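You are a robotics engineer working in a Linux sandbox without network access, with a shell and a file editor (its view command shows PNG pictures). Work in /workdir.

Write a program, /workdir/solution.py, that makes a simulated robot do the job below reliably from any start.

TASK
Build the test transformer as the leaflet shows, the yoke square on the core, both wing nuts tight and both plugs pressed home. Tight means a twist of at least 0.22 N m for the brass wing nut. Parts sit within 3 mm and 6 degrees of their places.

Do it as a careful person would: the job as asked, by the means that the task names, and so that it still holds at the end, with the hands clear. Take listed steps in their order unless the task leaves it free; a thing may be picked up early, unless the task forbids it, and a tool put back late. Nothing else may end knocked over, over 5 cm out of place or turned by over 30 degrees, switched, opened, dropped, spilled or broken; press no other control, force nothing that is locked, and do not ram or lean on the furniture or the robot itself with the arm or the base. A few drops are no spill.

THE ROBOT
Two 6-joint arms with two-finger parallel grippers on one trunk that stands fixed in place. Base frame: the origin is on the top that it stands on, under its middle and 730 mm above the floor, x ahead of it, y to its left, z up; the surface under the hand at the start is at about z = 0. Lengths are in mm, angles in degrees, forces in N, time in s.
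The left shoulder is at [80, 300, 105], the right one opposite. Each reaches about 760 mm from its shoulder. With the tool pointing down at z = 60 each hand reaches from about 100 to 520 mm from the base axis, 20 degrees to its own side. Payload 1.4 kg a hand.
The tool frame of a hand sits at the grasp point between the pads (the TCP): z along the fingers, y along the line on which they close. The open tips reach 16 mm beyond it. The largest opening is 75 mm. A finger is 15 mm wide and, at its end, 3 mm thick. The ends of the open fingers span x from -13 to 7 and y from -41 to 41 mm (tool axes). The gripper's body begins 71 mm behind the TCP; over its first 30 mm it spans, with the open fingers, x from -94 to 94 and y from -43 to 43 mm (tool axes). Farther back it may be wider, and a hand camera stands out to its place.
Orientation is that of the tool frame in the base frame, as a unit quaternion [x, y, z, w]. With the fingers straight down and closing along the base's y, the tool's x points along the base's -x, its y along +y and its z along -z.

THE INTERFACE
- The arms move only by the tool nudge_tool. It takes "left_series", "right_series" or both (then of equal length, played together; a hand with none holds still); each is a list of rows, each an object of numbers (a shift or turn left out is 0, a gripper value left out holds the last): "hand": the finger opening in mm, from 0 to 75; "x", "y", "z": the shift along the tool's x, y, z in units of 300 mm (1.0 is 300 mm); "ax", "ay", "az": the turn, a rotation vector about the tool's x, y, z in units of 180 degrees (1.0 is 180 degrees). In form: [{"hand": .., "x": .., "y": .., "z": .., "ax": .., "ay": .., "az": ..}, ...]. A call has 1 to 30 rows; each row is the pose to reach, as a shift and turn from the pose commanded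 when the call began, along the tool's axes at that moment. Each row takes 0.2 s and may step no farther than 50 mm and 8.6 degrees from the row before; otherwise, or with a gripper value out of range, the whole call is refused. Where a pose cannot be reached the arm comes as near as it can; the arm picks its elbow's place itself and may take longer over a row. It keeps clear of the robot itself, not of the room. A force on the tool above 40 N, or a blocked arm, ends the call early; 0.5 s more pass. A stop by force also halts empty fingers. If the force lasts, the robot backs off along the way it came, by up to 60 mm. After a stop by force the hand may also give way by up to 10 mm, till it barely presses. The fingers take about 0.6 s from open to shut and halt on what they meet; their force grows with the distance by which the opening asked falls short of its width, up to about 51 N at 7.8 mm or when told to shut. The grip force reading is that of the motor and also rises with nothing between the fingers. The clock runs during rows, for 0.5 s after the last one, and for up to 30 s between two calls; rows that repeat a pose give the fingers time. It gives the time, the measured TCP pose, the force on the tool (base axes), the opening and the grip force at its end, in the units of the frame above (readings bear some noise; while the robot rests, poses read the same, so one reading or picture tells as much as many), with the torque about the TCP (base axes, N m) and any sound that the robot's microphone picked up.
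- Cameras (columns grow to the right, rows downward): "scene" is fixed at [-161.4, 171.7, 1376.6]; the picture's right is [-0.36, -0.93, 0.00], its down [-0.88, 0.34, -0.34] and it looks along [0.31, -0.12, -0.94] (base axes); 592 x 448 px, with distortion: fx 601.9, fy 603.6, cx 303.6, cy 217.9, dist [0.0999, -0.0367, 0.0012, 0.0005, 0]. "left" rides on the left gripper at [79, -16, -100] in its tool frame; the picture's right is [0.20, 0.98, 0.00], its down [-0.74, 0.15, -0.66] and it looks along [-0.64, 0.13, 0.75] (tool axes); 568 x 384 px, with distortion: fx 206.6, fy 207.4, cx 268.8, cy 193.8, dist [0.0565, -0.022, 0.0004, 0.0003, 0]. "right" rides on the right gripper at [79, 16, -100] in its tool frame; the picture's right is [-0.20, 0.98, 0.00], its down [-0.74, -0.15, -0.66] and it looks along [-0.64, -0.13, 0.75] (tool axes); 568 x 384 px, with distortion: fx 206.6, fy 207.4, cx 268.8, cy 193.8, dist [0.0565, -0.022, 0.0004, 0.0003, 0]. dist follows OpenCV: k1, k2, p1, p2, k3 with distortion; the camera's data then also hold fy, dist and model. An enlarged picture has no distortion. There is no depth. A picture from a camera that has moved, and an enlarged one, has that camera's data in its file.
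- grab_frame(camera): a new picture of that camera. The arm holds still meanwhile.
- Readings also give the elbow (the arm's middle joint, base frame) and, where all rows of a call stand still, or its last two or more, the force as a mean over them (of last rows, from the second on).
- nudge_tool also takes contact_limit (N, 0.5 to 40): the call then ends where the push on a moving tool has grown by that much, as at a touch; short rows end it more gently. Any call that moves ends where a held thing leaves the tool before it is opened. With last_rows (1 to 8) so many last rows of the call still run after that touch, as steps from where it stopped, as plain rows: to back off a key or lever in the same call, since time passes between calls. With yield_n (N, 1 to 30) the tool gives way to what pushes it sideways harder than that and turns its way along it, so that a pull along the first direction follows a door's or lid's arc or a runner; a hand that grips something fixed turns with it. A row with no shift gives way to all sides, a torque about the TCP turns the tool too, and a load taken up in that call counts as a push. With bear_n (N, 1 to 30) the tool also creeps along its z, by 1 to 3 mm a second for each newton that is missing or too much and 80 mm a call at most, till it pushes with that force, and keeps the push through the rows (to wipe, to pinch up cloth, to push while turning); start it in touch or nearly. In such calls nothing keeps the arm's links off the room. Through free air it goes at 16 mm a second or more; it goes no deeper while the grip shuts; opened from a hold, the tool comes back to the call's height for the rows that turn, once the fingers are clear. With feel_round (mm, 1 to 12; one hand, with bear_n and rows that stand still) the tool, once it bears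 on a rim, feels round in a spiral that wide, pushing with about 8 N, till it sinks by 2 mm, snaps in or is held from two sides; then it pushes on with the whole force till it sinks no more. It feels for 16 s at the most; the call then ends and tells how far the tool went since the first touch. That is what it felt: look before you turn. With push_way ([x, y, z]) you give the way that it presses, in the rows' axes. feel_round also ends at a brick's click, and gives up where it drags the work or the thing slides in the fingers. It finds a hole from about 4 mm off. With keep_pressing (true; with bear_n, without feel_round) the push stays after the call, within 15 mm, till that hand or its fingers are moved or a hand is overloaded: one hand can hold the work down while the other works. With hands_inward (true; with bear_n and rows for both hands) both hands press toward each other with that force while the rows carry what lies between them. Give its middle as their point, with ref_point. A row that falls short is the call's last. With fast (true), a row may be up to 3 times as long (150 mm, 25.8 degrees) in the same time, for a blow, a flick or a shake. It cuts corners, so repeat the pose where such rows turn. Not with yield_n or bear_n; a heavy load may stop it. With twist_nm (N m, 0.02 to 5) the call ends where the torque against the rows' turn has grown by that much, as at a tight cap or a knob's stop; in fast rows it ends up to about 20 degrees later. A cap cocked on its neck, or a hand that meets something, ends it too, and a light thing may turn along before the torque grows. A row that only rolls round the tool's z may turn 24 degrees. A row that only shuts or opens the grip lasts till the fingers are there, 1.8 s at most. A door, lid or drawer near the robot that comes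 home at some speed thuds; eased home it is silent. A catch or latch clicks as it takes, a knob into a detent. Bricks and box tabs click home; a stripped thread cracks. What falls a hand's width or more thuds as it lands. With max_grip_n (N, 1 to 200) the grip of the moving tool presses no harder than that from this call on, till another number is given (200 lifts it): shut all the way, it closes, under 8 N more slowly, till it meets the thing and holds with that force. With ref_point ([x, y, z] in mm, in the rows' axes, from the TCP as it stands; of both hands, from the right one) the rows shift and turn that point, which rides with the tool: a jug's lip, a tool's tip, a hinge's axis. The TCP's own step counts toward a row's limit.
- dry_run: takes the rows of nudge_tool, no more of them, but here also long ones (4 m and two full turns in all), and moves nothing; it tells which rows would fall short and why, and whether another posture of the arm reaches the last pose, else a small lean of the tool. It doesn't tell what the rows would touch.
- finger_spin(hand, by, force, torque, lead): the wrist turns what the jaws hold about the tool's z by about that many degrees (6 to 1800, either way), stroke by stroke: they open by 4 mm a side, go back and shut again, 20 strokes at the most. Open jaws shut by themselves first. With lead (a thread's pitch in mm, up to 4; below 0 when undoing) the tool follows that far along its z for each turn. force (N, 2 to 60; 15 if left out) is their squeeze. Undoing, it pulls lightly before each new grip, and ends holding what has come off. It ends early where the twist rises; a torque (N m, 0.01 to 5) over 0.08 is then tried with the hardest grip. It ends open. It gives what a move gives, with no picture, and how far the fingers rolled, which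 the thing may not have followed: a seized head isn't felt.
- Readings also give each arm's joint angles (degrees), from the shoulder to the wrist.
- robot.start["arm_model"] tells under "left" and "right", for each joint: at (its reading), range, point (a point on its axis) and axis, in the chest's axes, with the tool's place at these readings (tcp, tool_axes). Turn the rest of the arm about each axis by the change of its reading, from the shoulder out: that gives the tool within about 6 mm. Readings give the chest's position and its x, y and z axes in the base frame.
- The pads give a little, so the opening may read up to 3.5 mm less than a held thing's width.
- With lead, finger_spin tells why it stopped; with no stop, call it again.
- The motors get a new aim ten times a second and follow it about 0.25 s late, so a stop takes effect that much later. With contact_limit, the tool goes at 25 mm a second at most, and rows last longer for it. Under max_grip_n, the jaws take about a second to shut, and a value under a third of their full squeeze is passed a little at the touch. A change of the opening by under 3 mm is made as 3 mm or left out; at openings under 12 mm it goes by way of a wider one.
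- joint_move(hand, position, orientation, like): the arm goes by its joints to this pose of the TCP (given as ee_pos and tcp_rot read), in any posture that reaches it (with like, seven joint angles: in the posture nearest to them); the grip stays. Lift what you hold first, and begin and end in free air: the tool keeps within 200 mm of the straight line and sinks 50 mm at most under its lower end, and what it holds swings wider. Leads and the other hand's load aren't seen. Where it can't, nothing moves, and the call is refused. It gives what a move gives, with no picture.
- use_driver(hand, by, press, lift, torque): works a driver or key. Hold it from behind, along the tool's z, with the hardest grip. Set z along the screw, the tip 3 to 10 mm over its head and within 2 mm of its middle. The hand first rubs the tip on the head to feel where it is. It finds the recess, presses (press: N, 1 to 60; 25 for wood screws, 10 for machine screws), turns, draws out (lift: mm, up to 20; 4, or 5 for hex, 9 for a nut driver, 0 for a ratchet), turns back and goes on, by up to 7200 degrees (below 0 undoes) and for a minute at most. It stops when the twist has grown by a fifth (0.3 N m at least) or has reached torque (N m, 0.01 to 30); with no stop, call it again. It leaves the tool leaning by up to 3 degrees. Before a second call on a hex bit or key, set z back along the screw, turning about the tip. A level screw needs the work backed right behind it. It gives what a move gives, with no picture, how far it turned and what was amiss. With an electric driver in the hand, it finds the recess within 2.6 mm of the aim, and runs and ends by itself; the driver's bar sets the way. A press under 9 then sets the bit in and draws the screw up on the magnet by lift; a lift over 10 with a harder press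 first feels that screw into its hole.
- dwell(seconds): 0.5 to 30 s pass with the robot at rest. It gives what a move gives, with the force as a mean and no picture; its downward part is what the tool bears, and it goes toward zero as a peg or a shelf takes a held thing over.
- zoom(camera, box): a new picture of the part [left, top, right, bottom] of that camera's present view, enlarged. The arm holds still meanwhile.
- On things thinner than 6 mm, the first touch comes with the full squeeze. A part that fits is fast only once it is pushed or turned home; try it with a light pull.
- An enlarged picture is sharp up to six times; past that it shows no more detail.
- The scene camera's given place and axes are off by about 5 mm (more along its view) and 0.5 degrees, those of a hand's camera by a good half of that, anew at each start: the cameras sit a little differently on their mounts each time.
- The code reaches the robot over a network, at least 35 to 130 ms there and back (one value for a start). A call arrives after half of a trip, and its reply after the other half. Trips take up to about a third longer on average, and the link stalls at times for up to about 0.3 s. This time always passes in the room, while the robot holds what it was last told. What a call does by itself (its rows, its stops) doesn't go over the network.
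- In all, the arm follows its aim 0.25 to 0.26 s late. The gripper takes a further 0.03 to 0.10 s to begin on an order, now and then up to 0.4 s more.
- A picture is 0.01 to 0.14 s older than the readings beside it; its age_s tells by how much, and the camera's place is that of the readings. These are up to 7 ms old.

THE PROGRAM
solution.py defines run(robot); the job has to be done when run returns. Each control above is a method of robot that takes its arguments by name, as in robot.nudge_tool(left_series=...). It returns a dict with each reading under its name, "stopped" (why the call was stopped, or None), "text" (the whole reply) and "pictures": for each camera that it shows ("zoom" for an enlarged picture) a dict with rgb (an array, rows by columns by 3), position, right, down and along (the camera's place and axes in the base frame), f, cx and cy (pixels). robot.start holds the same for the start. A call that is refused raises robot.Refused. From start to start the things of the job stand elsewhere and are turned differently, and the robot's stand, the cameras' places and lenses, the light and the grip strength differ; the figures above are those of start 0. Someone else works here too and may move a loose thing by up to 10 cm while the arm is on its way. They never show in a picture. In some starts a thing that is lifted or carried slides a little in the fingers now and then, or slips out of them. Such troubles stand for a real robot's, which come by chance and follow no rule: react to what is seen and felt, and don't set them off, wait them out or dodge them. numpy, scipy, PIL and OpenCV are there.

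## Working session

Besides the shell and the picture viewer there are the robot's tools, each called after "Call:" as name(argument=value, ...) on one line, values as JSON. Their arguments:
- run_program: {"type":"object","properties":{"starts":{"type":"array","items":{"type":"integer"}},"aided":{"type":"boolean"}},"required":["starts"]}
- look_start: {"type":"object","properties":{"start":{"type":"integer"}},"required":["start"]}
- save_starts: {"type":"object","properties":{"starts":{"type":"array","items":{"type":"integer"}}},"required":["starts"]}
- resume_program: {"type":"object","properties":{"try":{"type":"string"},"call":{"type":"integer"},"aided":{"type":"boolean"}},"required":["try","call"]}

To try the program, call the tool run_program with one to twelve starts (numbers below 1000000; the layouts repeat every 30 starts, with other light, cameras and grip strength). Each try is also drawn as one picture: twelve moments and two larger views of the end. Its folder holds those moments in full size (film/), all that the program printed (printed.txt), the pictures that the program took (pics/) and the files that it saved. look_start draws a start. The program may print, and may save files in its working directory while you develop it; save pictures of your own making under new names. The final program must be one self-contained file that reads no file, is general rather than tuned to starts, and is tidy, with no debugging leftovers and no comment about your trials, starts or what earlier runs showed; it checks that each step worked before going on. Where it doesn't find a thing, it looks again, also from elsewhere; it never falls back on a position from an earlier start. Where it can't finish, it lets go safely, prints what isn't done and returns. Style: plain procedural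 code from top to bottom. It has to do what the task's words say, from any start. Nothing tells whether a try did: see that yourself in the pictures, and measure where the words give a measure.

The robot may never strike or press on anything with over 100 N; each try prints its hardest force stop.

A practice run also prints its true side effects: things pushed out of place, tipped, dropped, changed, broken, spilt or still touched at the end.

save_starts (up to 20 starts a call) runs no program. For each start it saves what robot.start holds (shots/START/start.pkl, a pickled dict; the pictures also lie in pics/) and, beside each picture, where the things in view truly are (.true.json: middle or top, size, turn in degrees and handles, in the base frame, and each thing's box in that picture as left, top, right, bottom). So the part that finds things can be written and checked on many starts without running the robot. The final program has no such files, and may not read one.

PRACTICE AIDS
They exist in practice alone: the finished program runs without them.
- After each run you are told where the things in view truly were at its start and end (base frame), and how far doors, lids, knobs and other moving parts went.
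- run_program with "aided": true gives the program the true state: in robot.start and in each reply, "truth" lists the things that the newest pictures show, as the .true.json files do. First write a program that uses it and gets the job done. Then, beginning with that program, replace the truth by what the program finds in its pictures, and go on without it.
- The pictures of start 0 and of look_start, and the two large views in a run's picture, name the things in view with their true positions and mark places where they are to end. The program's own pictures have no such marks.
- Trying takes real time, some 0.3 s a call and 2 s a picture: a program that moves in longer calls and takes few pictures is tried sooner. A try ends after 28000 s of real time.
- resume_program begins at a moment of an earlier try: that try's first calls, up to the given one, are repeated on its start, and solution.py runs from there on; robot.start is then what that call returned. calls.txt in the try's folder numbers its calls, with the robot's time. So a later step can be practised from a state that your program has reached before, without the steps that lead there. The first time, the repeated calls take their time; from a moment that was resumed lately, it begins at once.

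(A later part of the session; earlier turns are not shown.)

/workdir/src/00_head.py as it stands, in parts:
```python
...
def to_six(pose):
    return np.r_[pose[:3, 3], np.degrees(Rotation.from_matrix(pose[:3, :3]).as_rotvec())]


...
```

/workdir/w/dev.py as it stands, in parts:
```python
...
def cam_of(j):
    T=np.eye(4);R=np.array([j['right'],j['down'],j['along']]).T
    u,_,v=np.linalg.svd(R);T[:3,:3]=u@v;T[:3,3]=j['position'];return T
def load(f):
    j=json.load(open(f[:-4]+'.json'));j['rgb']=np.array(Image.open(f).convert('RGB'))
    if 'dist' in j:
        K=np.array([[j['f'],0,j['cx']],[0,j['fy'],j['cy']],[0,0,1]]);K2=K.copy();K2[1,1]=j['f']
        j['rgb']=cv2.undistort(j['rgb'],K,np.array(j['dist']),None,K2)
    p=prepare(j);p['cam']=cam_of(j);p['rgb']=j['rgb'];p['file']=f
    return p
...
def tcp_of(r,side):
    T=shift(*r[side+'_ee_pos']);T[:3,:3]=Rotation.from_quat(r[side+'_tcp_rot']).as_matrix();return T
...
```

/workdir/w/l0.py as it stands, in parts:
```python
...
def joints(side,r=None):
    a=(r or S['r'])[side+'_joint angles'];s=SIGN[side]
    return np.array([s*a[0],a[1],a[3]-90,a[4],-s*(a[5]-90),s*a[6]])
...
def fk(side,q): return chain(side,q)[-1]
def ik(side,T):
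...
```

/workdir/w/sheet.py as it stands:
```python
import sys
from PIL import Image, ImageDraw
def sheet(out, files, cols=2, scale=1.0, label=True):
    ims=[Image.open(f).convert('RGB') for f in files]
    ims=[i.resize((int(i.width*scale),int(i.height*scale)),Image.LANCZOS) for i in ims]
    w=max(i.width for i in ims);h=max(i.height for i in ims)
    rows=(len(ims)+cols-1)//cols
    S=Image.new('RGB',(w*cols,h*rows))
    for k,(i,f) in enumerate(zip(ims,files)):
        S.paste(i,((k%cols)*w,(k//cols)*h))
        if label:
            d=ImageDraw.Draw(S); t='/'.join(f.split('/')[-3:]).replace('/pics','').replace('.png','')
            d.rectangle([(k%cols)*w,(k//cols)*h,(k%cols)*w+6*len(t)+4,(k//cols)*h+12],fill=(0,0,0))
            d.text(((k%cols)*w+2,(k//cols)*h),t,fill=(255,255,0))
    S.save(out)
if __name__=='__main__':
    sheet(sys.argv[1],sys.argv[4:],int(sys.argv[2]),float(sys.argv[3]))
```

View /workdir/w/a.png

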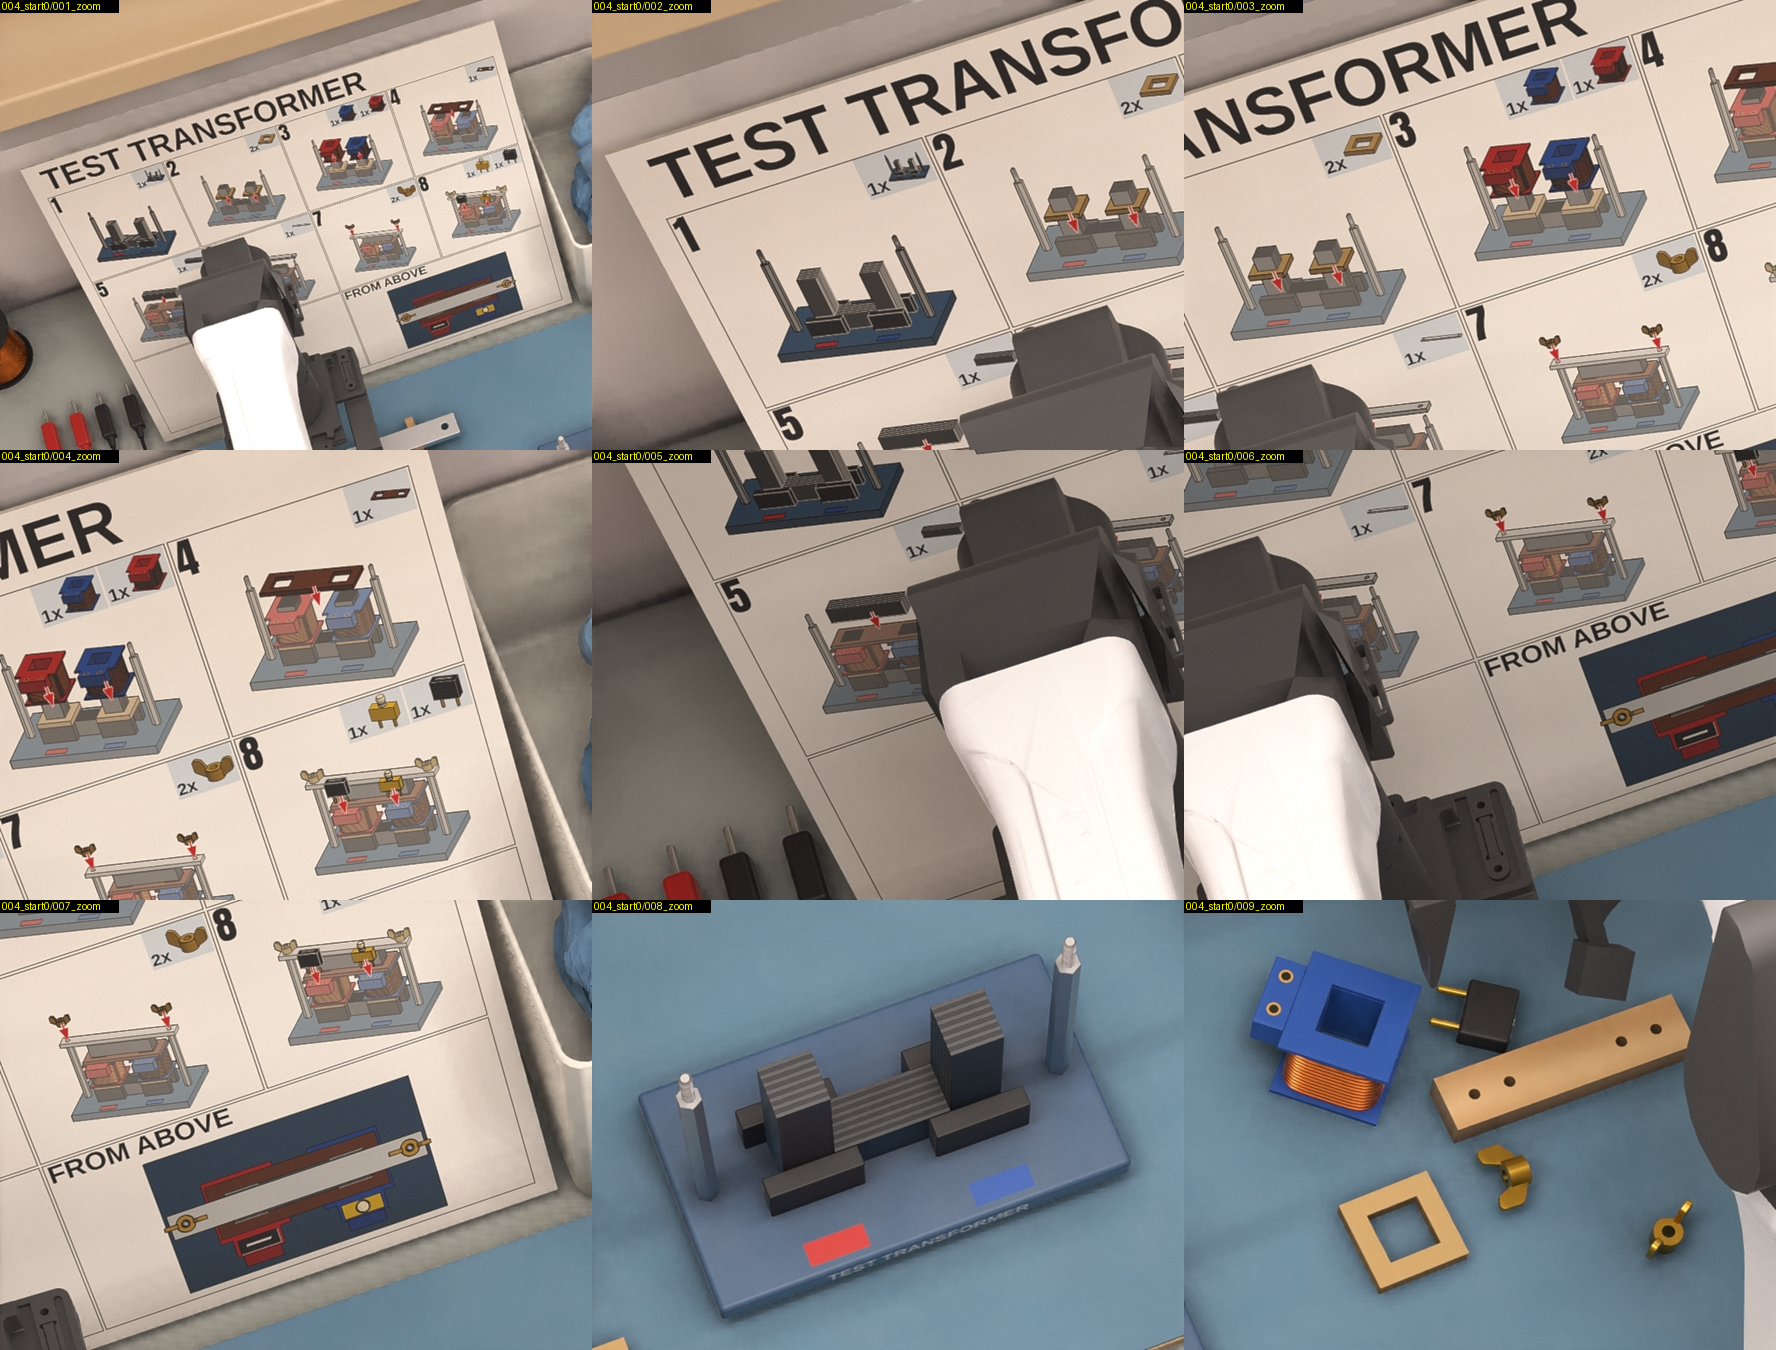

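View /workdir/w/b.png

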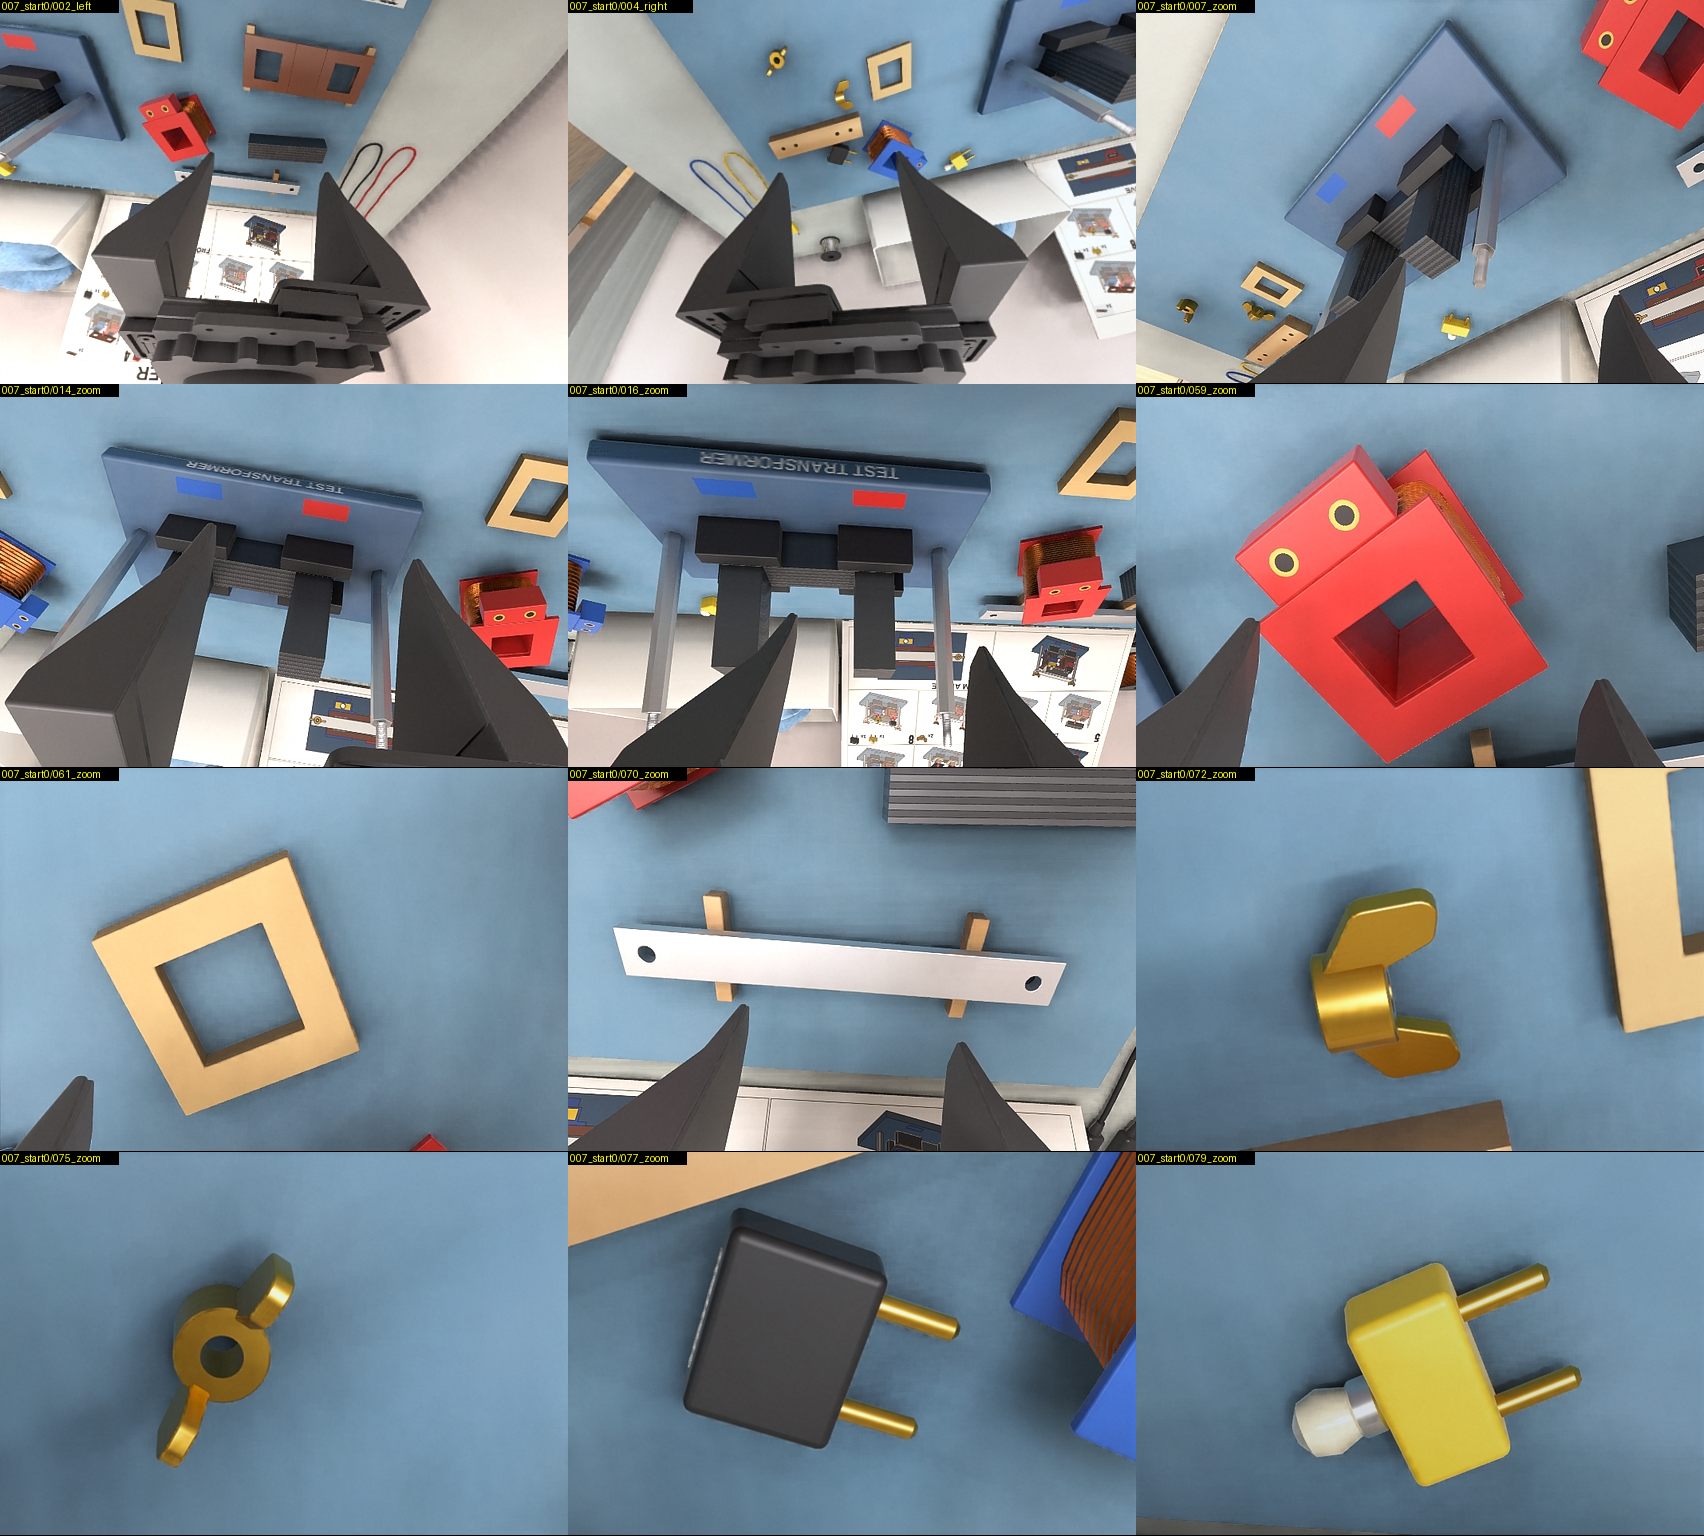

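```bash
cd /workdir && cat > w/play.py <<'EOF'
import sys; sys.path.insert(0,'/workdir/w')
from dev import *
import l0
def mount(side):
    s=1 if side=='left' else -1
    T=np.eye(4);R=np.array([(0.2030*s,0.9791,0),(-0.7386,0.1528*s,-0.6566),(-0.6429,0.1336*s,0.7542)]).T
    u,_,v=np.linalg.svd(R);T[:3,:3]=u@v;T[:3,3]=(78.65,-16.4*s,-100.4);return T
for run in ('007_start0','007_start9','007_start5'):
    L=pickle.load(open('runs/'+run+'/log.pkl','rb'))
    prev={};rows={'left':[],'right':[]}
    for i,e in enumerate(L[:-1]):
        if e[0]=='nudge_tool':
            side='left' if 'left_series' in e[1] else 'right'
            qc=l0.ik(side,e[5][side])
            if L[i+1][0]=='zoom' and side in prev:
                p=L[i+1][3]['zoom'];qp=l0.ik(side,cam_of(p)@inv(mount(side)))
                qr=l0.joints(side,e[2]);qe=l0.ik(side,tcp_of(e[2],side))
                rows[side].append(np.r_[qc-prev[side],qp-qc,qr-qp,qe-qp,to_six(inv(cam_of(p)@inv(mount(side)))@tcp_of(e[2],side)),qc])
            prev[side]=qc
    for side,R in rows.items():
        R=np.array(R);print(run,side,len(R))
        for j in range(6):
            up=R[R[:,j]>1.5,6+j];dn=R[R[:,j]<-1.5,6+j]
            print('  j%d up %.2f+-%.2f dn %.2f+-%.2f | joint-pic %.2f+-%.2f ee-pic %.2f+-%.2f corr(dir) %.2f| tcp %.2f+-%.2f'%(j,up.mean(),up.std(),dn.mean(),dn.std(),R[:,12+j].mean(),R[:,12+j].std(),R[:,18+j].mean(),R[:,18+j].std(),np.corrcoef(np.sign(R[:,j]),R[:,18+j])[0,1],R[:,24+j].mean(),R[:,24+j].std()))
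print(L[5][2]['text'])
EOF
python3 w/play.py
```

```text
007_start0 left 15
  j0 up -0.05+-0.15 dn 0.44+-0.25 | joint-pic -0.05+-0.06 ee-pic -0.05+-0.07 corr(dir) -0.21| tcp -0.17+-0.42
  j1 up -0.12+-0.22 dn 0.26+-0.30 | joint-pic -0.04+-0.06 ee-pic -0.04+-0.07 corr(dir) -0.22| tcp -0.23+-0.19
  j2 up -0.28+-0.26 dn 0.00+-0.31 | joint-pic 0.03+-0.12 ee-pic 0.02+-0.13 corr(dir) -0.37| tcp -0.12+-0.32
  j3 up -0.17+-0.61 dn 0.25+-0.37 | joint-pic -0.07+-0.09 ee-pic -0.05+-0.11 corr(dir) 0.01| tcp -0.01+-0.08
  j4 up -0.45+-0.22 dn 0.15+-0.17 | joint-pic 0.04+-0.08 ee-pic 0.03+-0.08 corr(dir) -0.11| tcp -0.08+-0.10
  j5 up -0.21+-0.13 dn 0.38+-0.26 | joint-pic 0.00+-0.06 ee-pic -0.02+-0.06 corr(dir) -0.11| tcp 0.02+-0.06
007_start0 right 15
  j0 up -0.33+-0.29 dn 0.24+-0.14 | joint-pic 0.05+-0.09 ee-pic 0.06+-0.08 corr(dir) 0.19| tcp 0.63+-0.25
  j1 up -0.02+-0.49 dn 0.69+-0.20 | joint-pic -0.24+-0.10 ee-pic -0.21+-0.08 corr(dir) -0.58| tcp 0.03+-0.49
  j2 up -0.96+-0.21 dn 0.12+-0.75 | joint-pic 0.36+-0.20 ee-pic 0.31+-0.16 corr(dir) -0.57| tcp 0.00+-0.21
  j3 up -0.18+-0.39 dn 0.36+-0.28 | joint-pic -0.13+-0.14 ee-pic -0.12+-0.13 corr(dir) -0.15| tcp 0.06+-0.06
  j4 up -0.28+-0.14 dn 0.21+-0.14 | joint-pic -0.08+-0.05 ee-pic -0.10+-0.07 corr(dir) 0.39| tcp -0.04+-0.05
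  j5 up -0.28+-0.29 dn 0.05+-0.15 | joint-pic 0.07+-0.08 ee-pic 0.10+-0.11 corr(dir) -0.25| tcp 0.03+-0.05
007_start9 left 15
  j0 up -0.19+-0.38 dn 0.44+-0.87 | joint-pic 0.05+-0.04 ee-pic 0.04+-0.03 corr(dir) -0.29| tcp -0.12+-0.23
  j1 up -0.39+-0.48 dn 0.20+-0.43 | joint-pic -0.05+-0.04 ee-pic -0.05+-0.06 corr(dir) -0.27| tcp 0.15+-0.22
  j2 up -0.48+-0.41 dn 0.69+-0.78 | joint-pic 0.04+-0.05 ee-pic 0.01+-0.08 corr(dir) -0.15| tcp -0.18+-0.21
  j3 up -0.23+-0.42 dn -0.68+-1.54 | joint-pic -0.06+-0.06 ee-pic -0.03+-0.08 corr(dir) -0.02| tcp 0.01+-0.06
  j4 up -0.13+-0.17 dn 0.24+-0.15 | joint-pic -0.03+-0.06 ee-pic -0.02+-0.07 corr(dir) -0.28| tcp -0.05+-0.08
  j5 up -0.23+-0.16 dn 0.32+-0.11 | joint-pic -0.05+-0.04 ee-pic -0.04+-0.04 corr(dir) -0.16| tcp -0.07+-0.04
007_start9 right 15
  j0 up -0.13+-0.23 dn 0.21+-0.21 | joint-pic -0.04+-0.08 ee-pic -0.03+-0.08 corr(dir) -0.29| tcp -0.63+-0.55
  j1 up -0.33+-0.23 dn 0.16+-0.28 | joint-pic 0.16+-0.08 ee-pic 0.19+-0.06 corr(dir) -0.08| tcp -0.15+-0.43
  j2 up -0.26+-0.24 dn 0.41+-0.38 | joint-pic -0.08+-0.10 ee-pic -0.11+-0.11 corr(dir) -0.03| tcp 0.62+-0.23
  j3 up -0.18+-0.22 dn 0.29+-0.33 | joint-pic -0.08+-0.08 ee-pic -0.06+-0.10 corr(dir) 0.13| tcp 0.06+-0.07
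  j4 up -0.23+-0.11 dn 0.13+-0.11 | joint-pic -0.04+-0.05 ee-pic -0.05+-0.08 corr(dir) -0.19| tcp -0.01+-0.07
  j5 up 0.15+-0.14 dn 0.44+-0.11 | joint-pic -0.11+-0.07 ee-pic -0.10+-0.09 corr(dir) -0.25| tcp -0.07+-0.05
007_start5 left 15
  j0 up -0.16+-0.08 dn 0.66+-1.12 | joint-pic -0.01+-0.03 ee-pic -0.01+-0.03 corr(dir) -0.04| tcp 0.03+-0.15
  j1 up -0.15+-0.37 dn 0.44+-0.19 | joint-pic -0.05+-0.07 ee-pic -0.05+-0.09 corr(dir) 0.19| tcp -0.23+-0.14
  j2 up -0.36+-0.44 dn -0.01+-0.70 | joint-pic 0.08+-0.08 ee-pic 0.05+-0.12 corr(dir) 0.38| tcp -0.11+-0.24
  j3 up -0.21+-0.19 dn -0.25+-1.60 | joint-pic -0.08+-0.04 ee-pic -0.04+-0.12 corr(dir) 0.26| tcp 0.08+-0.05
  j4 up -0.19+-0.17 dn 0.25+-0.08 | joint-pic -0.09+-0.03 ee-pic -0.08+-0.04 corr(dir) -0.38| tcp -0.02+-0.06
  j5 up -0.23+-0.08 dn 0.11+-0.18 | joint-pic 0.07+-0.04 ee-pic 0.05+-0.05 corr(dir) -0.11| tcp 0.05+-0.04
007_start5 right 15
  j0 up -0.29+-0.14 dn 0.02+-0.13 | joint-pic 0.03+-0.08 ee-pic 0.03+-0.07 corr(dir) -0.18| tcp -0.44+-0.38
  j1 up -0.36+-0.20 dn 0.15+-0.35 | joint-pic 0.17+-0.06 ee-pic 0.15+-0.08 corr(dir) -0.33| tcp 0.08+-0.41
  j2 up -0.31+-0.37 dn 0.23+-0.21 | joint-pic -0.10+-0.06 ee-pic -0.08+-0.09 corr(dir) -0.65| tcp 0.44+-0.18
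  j3 up 0.03+-0.18 dn 0.35+-0.34 | joint-pic -0.04+-0.05 ee-pic -0.04+-0.08 corr(dir) -0.10| tcp 0.09+-0.04
  j4 up -0.16+-0.21 dn 0.39+-0.14 | joint-pic -0.10+-0.04 ee-pic -0.11+-0.04 corr(dir) -0.09| tcp 0.02+-0.08
  j5 up -0.25+-0.11 dn 0.04+-0.09 | joint-pic 0.12+-0.07 ee-pic 0.13+-0.06 corr(dir) -0.20| tcp 0.09+-0.05
1.88 times; it has an f, cx and cy of its own
```

```bash
cd /workdir && cat w/e1.py && python3 w/sheet.py w/a.png 3 1 runs/006_start0/pics/{005_left,006_zoom,050_zoom,054_zoom,059_zoom,064_zoom,056_zoom,061_zoom,066_zoom}.png
```

```text
def run(robot):
    begin(robot)
    try:
        r=jmove('left',T_of([350,280,200],tool(0,12))); print(r['text'],list(r['pictures']),err('left'))
        r=jmove('right',T_of([350,-280,200],tool(0,12))); print(err('right'))
        r=jmove('left',T_of([300,30,230],tool(-20,22))); print(list(r['pictures']),err('left'))
        p=grab('left'); zoom_at('left',p,[345,0,60],130)
        r=call('dry_run',left_series=[row(T_of([0,0,-300],np.eye(3)))]); print(r['text'])
        r=call('dwell',seconds=1); print(r['text'],err('left'))
        for d in [(1,0,0)]*5+[(-1,0,0)]*5+[(0,1,0)]*5+[(0,-1,0)]*5+[(0,0,1)]*5+[(0,0,-1)]*5:
            B=S['cmd']['left'].copy();B[:3,3]+=np.array(d)*2
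            r=move('left',B); print(d,r['left_ee_pos'],*err('left'),r['left_ft_force'],r['left_joint angles'],list(r['pictures']),round(LOG[-1][4],2),r['time'])
        r=jmove('left',T_of([350,200,200],tool(-20,22)))
        r=jmove('left',T_of([250,100,200],tool(-40,12)))
        r=jmove('right',T_of([250,-100,200],tool(90,42)))
        p=grab('right'); zoom_at('right',p,[250,100,280],130)
        for h in (-90,-140,0,50):
            B=T_of([250,100,200],rz(-40)@ry(-12)@rz(h+40)@DOWN)
            r=jmove('left',B)
            p=grab('right'); zoom_at('right',p,[250,100,280],130)
            p=grab('scene'); zoom_at('scene',p,[250,100,280],130)
    finally: save()
```

View /workdir/w/a.png

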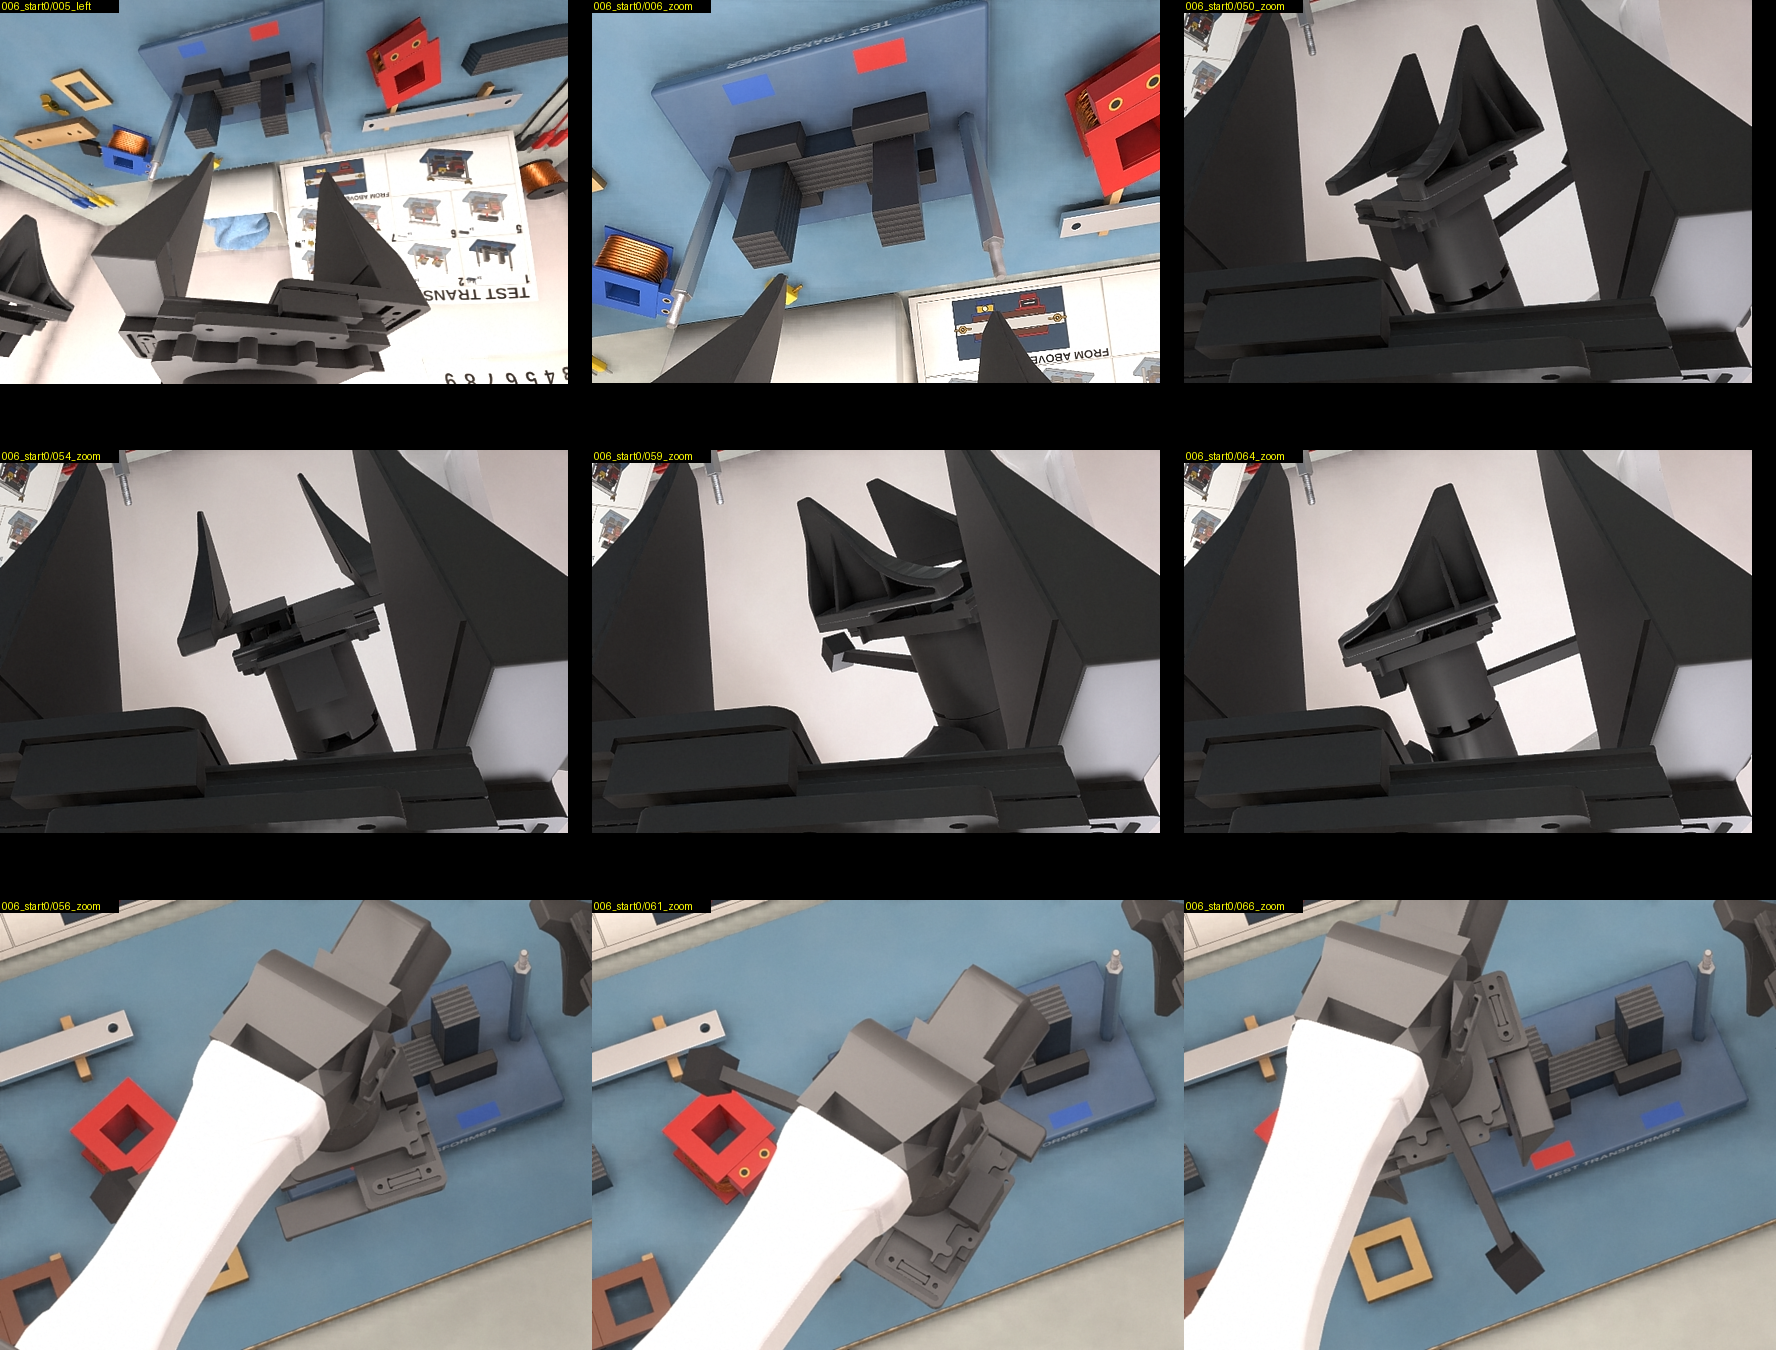

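```bash
cd /workdir && python3 - <<'EOF'
import sys; sys.path.insert(0,'/workdir/w')
from dev import *
import l0
L=pickle.load(open('runs/006_start0/log.pkl','rb'))
for e in L[7:40]:
    if 'left_ee_pos' in e[2]:
        qc=l0.ik('left',e[5]['left']);qr=l0.joints('left',e[2]);qe=l0.ik('left',tcp_of(e[2],'left'))
        print(e[0][:5],qc,qe-qc,qr-qe,np.array(e[2]['left_ee_pos'])-e[5]['left'][:3,3],np.array(e[2]['left_ft_force']))
print(L[8][2]['text'])
print(L[9][2]['text'])
print(L[6][2]['text'])
EOF
```

```text
nudge [-49.82  16.1  -28.66  83.25  10.74 -27.99] [-0.42 -0.2  -0.02  0.23  0.08 -0.46] [ 0.04 -0.   -0.02  0.02 -0.01 -0.05] [-2.8 -0.9  1.1] [-2.1  2.7 -2.7]
nudge [-49.57  16.42 -29.09  83.3   10.65 -27.74] [-0.28 -0.26  0.09  0.16  0.21 -0.42] [ 0.05  0.04  0.    0.04 -0.06 -0.04] [-1.9  0.   1.1] [-0.8  1.3 -1.3]
nudge [-49.31  16.75 -29.52  83.36  10.57 -27.5 ] [-0.2  -0.15 -0.04  0.15  0.18 -0.34] [ 0.02 -0.01 -0.03  0.08 -0.05 -0.06] [-1.2 -0.1  1. ] [-2.3  1.7 -2.9]
nudge [-49.06  17.09 -29.97  83.43  10.49 -27.26] [-0.19 -0.24  0.01  0.19  0.18 -0.33] [ 0.06  0.06 -0.14  0.08 -0.06 -0.  ] [-1.5  0.3  1.3] [-2.3  1.9 -2.4]
nudge [-48.82  17.42 -30.42  83.5   10.4  -27.02] [ 0.01 -0.17 -0.19  0.28  0.11 -0.14] [ 0.01  0.04  0.    0.02 -0.01 -0.04] [-0.5  1.   1.7] [-1.6  0.8 -2.1]
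nudge [-49.06  17.09 -29.97  83.43  10.49 -27.26] [ 0.14  0.23 -0.72  0.39  0.05  0.1 ] [ 0.03 -0.02 -0.01 -0.01 -0.03 -0.04] [1.1 0.4 1.7] [ 0.3 -0.3  0.6]
nudge [-49.31  16.75 -29.52  83.36  10.57 -27.5 ] [ 0.25  0.52 -0.86  0.46 -0.04  0.18] [-0.04  0.02 -0.02 -0.02 -0.03  0.02] [1.9 0.3 0.5] [ 2.  -1.3  1.3]
nudge [-49.57  16.42 -29.09  83.3   10.65 -27.74] [ 0.32  0.62 -0.86  0.51 -0.06  0.34] [-0.05  0.05 -0.05  0.09 -0.09  0.01] [ 2.2  0.6 -0.1] [ 1.5 -0.9  1.5]
nudge [-49.82  16.1  -28.66  83.25  10.74 -27.99] [ 0.29  0.46 -0.63  0.62 -0.19  0.27] [ 0.03  0.04 -0.    0.03 -0.05  0.02] [ 0.9  1.2 -0.3] [ 2.3 -2.2  2.4]
nudge [-50.08  15.78 -28.25  83.2   10.82 -28.23] [ 0.38  0.74 -0.95  0.75 -0.3   0.31] [-0.   -0.12  0.19 -0.15  0.07  0.02] [ 1.6  0.8 -0.6] [1.2 0.1 0.1]
nudge [-49.86  15.36 -27.7   83.02  10.75 -28.03] [ 0.25  0.62 -0.7   0.5  -0.25  0.09] [ 0.01  0.01 -0.1   0.08  0.1   0.03] [ 1.2  0.  -0.8] [ 1.6 -1.5  2.5]
nudge [-49.64  14.95 -27.16  82.86  10.68 -27.82] [ 0.19  0.55 -0.57  0.52 -0.14  0.04] [ 0.05 -0.01  0.03 -0.07 -0.04 -0.02] [ 0.8  0.3 -1. ] [ 2.5 -2.8  3.7]
nudge [-49.42  14.55 -26.63  82.69  10.6  -27.61] [ 0.02  0.57 -0.5   0.53  0.   -0.11] [-0.   -0.02  0.13 -0.12 -0.11  0.02] [ 0.2 -0.1 -1.4] [ 0.6 -2.5  1.8]
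nudge [-49.2   14.15 -26.11  82.53  10.53 -27.39] [ 0.16  0.6  -0.45  0.43 -0.02 -0.09] [-0.06 -0.04  0.06 -0.07 -0.01  0.08] [ 1.   0.2 -1.7] [ 0.6 -3.   2.8]
nudge [-48.98  13.75 -25.59  82.38  10.46 -27.18] [ 0.03  0.61 -0.57  0.47  0.09 -0.2 ] [ 0.05  0.05 -0.04  0.05 -0.05  0.07] [ 0.7 -0.3 -1.2] [ 1.4 -1.5  2.2]
nudge [-49.2   14.15 -26.11  82.53  10.53 -27.39] [ 0.25  0.26 -0.43  0.39 -0.1   0.15] [-0.05 -0.01  0.04 -0.02  0.07 -0.06] [0.9 1.  0.2] [-1.3  1.2 -2.1]
nudge [-49.42  14.55 -26.63  82.69  10.6  -27.61] [ 0.22 -0.2  -0.07  0.24 -0.05  0.15] [ 0.01  0.05 -0.1  -0.03 -0.06  0.05] [0.1 1.9 1.3] [-0.4  1.8 -2.3]
nudge [-49.64  14.95 -27.16  82.86  10.68 -27.82] [ 0.26 -0.19 -0.16  0.25 -0.17  0.3 ] [-0.02  0.04 -0.08 -0.   -0.01 -0.08] [0.2 1.8 1.7] [-1.3  2.  -2.2]
nudge [-49.86  15.36 -27.7   83.02  10.75 -28.03] [ 0.22  0.12 -0.6   0.46 -0.23  0.24] [ 0.04 -0.09  0.1  -0.08  0.08 -0.01] [0.4 0.9 1.7] [-0.3  2.4  0.1]
nudge [-50.08  15.78 -28.25  83.2   10.82 -28.23] [ 0.25 -0.05 -0.16  0.12 -0.33  0.26] [-0.08  0.07 -0.09  0.09  0.1  -0.03] [0.4 0.8 0.9] [-1.3  1.7 -0.8]
nudge [-50.08  16.04 -29.1   83.79  10.82 -28.23] [ 0.17  0.2  -0.65  0.28 -0.23  0.2 ] [ 0.    0.06 -0.15  0.13  0.01  0.03] [ 0.8 -0.1  1.6] [-1.8  1.6 -2.9]
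nudge [-50.08  16.31 -29.97  84.39  10.82 -28.23] [ 0.23 -0.05 -0.13  0.1  -0.32  0.24] [-0.05  0.04 -0.09  0.12  0.1  -0.01] [0.3 0.7 0.8] [-0.8  2.2 -1.5]
nudge [-50.08  16.59 -30.86  84.99  10.82 -28.23] [ 0.29 -0.16  0.05  0.16 -0.32  0.29] [-0.02 -0.04  0.11 -0.06 -0.   -0.05] [0.  1.7 0.5] [ 0.1  0.2 -1.3]
nudge [-50.08  16.89 -31.77  85.61  10.82 -28.23] [ 0.31  0.01 -0.29  0.11 -0.41  0.19] [-0.03 -0.1   0.16 -0.12  0.19  0.04] [0.7 0.5 1.1] [-1.   1.5 -2.9]
nudge [-50.08  17.19 -32.7   86.24  10.82 -28.23] [ 0.21 -0.4   0.46 -0.73 -0.27  0.19] [ 0.06  0.11 -0.16  0.19  0.05  0.04] [ 1.2 -0.4  0.8] [-1.3  1.5 -2. ]
nudge [-50.08  16.89 -31.77  85.61  10.82 -28.23] [ 0.14 -0.08 -0.49 -0.08 -0.25  0.12] [ 0.04  0.1  -0.14  0.07  0.03  0.01] [ 0.9 -0.7  2.8] [2.  0.5 0.5]
nudge [-50.08  16.59 -30.86  84.99  10.82 -28.23] [ 0.13  0.33 -0.76  0.6  -0.33  0.11] [-0.05 -0.03  0.02  0.    0.11 -0.08] [-0.2  0.1  1. ] [ 1.3 -1.6  2.4]
nudge [-50.08  16.31 -29.97  84.39  10.82 -28.23] [ 0.15  0.63 -0.57  0.62 -0.29  0.07] [ 0.03 -0.14  0.24 -0.11  0.07 -0.04] [ 0.1  0.1 -1.6] [ 1.2 -2.4  3.1]
nudge [-50.08  16.04 -29.1   83.79  10.82 -28.23] [ 0.18  0.48 -0.52  0.55 -0.32  0.11] [-0.    0.08  0.02  0.06  0.1  -0.08] [ 0.1  0.3 -0.9] [ 1.  -2.   2.6]
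nudge [-50.08  15.78 -28.25  83.2   10.82 -28.23] [ 0.14  0.66 -0.75  0.67 -0.22  0.08] [ 0.03 -0.04  0.19 -0.07 -0.   -0.05] [ 0.4  0.  -1. ] [ 1.1 -2.1  1.8]
nudge [-18.95  -1.02  -1.41  70.43  -0.39   0.97] [ 0.19  0.9  -0.82  0.55  0.23  0.04] [-0.04  0.02  0.03 -0.08  0.06 -0.11] [ 2.1  1.1 -0.8] [ 2.  -1.3  1.7]
nudge [-46.28   1.79  -5.41  81.69   1.3   -6.14] [ 0.72  0.16 -0.03 -0.03 -0.47  0.53] [ 0.06 -0.05  0.14 -0.16 -0.03  0.02] [ 2.1  1.4 -0.6] [-5.1  3.9 -5.5]
nudge [-46.28   1.79  -5.41  81.69   1.3   -6.14] [ 0.63  0.03  0.09 -0.16 -0.52  0.54] [-0.05 -0.02  0.02 -0.02  0.02 -0.1 ] [ 1.7  1.  -0.5] [-0.6  2.1 -1.4]
time: 10.2
left_ee_pos: [302.1, 30.0, 231.1]
left_tcp_rot: [0.169, 0.967, -0.033, 0.189]
left_ft_force: [-0.8, 1.3, -1.3]
left_moment: [0.0, 0.0, 0.07]
left_grip_width: 75.0
left_finger_force: 0.0
left_joint angles: [49.8, 16.2, 0.0, 61.0, 83.5, 100.8, 28.2]
left_elbow: [120.0, 229.1, 359.0]
right_ee_pos: [350.9, -281.9, 199.7]
right_tcp_rot: [0.003, 0.995, -0.001, 0.103]
right_ft_force: [1.4, -0.2, 1.5]
right_moment: [0.03, 0.0, 0.03]
right_grip_width: 75.0
right_finger_force: 0.0
right_joint angles: [3.5, 5.4, 0.0, 80.8, 82.0, 90.9, 3.7]
right_elbow: [105.0, -297.2, 367.9]
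left joints allow a turn about the tool's z of: [150.0, -90.0]
chest position: [-0.0, 0.1, 105.1]
chest axes: [[1.0, 0.0, 0.0], [0.0, 1.0, 0.0], [0.0, 0.0, 1.0]]
time: 11.3
left_ee_pos: [304.8, 29.9, 231.0]
left_tcp_rot: [0.169, 0.967, -0.033, 0.189]
left_ft_force: [-2.3, 1.7, -2.9]
left_moment: [-0.02, -0.03, 0.04]
left_grip_width: 75.0
left_finger_force: 0.1
left_joint angles: [49.5, 16.6, 0.0, 60.4, 83.6, 100.7, 27.9]
left_elbow: [121.9, 227.0, 358.1]
right_ee_pos: [350.9, -281.9, 199.7]
right_tcp_rot: [0.003, 0.995, -0.001, 0.103]
right_ft_force: [1.4, -0.1, 0.9]
right_moment: [-0.01, 0.04, 0.01]
right_grip_width: 75.0
right_finger_force: 0.0
right_joint angles: [3.5, 5.4, 0.0, 80.8, 82.0, 90.9, 3.7]
right_elbow: [105.0, -297.2, 367.9]
left joints allow a turn about the tool's z of: [150.0, -90.0]
chest position: [-0.0, 0.1, 105.1]
chest axes: [[1.0, 0.0, 0.0], [0.0, 1.0, 0.0], [0.0, 0.0, 1.0]]
time: 8.2
left_ee_pos: [296.5, 28.9, 230.6]
left_tcp_rot: [0.171, 0.967, -0.034, 0.186]
left_ft_force: [0.3, 1.3, -1.6]
left_mean force: [-0.61, 1.32, -1.03]
left_moment: [-0.02, 0.01, -0.04]
left_grip_width: 75.0
left_finger_force: 0.0
left_joint angles: [50.6, 15.7, 0.0, 61.7, 83.6, 100.9, 28.7]
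left_elbow: [118.0, 228.9, 359.1]
right_ee_pos: [350.9, -282.0, 199.7]
right_tcp_rot: [0.003, 0.995, -0.001, 0.103]
right_ft_force: [1.8, -0.7, 1.6]
right_mean force: [2.02, -0.41, 1.43]
right_moment: [-0.02, 0.01, -0.05]
right_grip_width: 75.0
right_finger_force: 0.1
right_joint angles: [3.5, 5.4, 0.0, 80.8, 82.0, 90.9, 3.7]
right_elbow: [105.0, -297.2, 367.9]
chest position: [-0.0, 0.1, 105.1]
chest axes: [[1.0, 0.0, 0.0], [0.0, 1.0, 0.0], [0.0, 0.0, 1.0]]
```

```bash
cd /workdir && python3 - <<'EOF'
import sys; sys.path.insert(0,'/workdir/w')
from dev import *
import l0
def jac(side,q):
    T=l0.fk(side,q);J=[]
    for j in range(6):
        T2=l0.fk(side,q+np.eye(6)[j]*.01)
        J.append(np.r_[(T2[:3,3]-T[:3,3])/1000,Rotation.from_matrix(T2[:3,:3]@T[:3,:3].T).as_rotvec()]/np.radians(.01))
    return np.array(J).T
for run,sl in (('006_start0',slice(7,38)),('007_start0',slice(0,99)),('007_start9',slice(0,99))):
  L=pickle.load(open('runs/'+run+'/log.pkl','rb'))
  X=[];Y=[]
  for e in L[sl]:
    if 'left_ee_pos' in e[2] and 'left_series' in e[1]:
        qc=l0.ik('left',e[5]['left']);qr=l0.joints('left',e[2])
        X.append(np.radians(qc-qr));Y.append(jac('left',qr).T@np.r_[e[2]['left_ft_force'],e[2]['left_moment']])
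  X=np.array(X);Y=np.array(Y)
  print(run)
  for j in range(6):
    k,b=np.polyfit(X[:,j],Y[:,j],1);print(' ',j,'k %.1f b %.2f corr %.2f sd tau %.2f'%(k,b,np.corrcoef(X[:,j],Y[:,j])[0,1],Y[:,j].std()))
EOF
```

```text
006_start0
  0 k -21.0 b -0.03 corr -0.26 sd tau 0.24
  1 k 54.5 b 0.22 corr 0.74 sd tau 0.45
  2 k -90.9 b 0.63 corr -0.61 sd tau 0.83
  3 k 81.8 b 0.47 corr 0.57 sd tau 0.60
  4 k 12.8 b -0.01 corr 0.31 sd tau 0.11
  5 k -4.9 b 0.00 corr -0.30 sd tau 0.06
007_start0
  0 k -23.8 b 0.06 corr -0.46 sd tau 0.28
  1 k 37.2 b 0.16 corr 0.55 sd tau 0.45
  2 k -116.8 b 0.50 corr -0.63 sd tau 1.20
  3 k 26.9 b 0.16 corr 0.28 sd tau 0.83
  4 k 2.1 b 0.04 corr 0.15 sd tau 0.10
  5 k -1.9 b -0.02 corr -0.12 sd tau 0.10
007_start9
  0 k -65.1 b 0.14 corr -0.89 sd tau 0.98
  1 k -6.4 b 0.24 corr -0.12 sd tau 0.49
  2 k -39.5 b -0.02 corr -0.46 sd tau 1.21
  3 k -19.3 b 0.19 corr -0.44 sd tau 0.83
  4 k -11.6 b 0.04 corr -0.93 sd tau 0.33
  5 k -8.2 b 0.02 corr -0.80 sd tau 0.16
```

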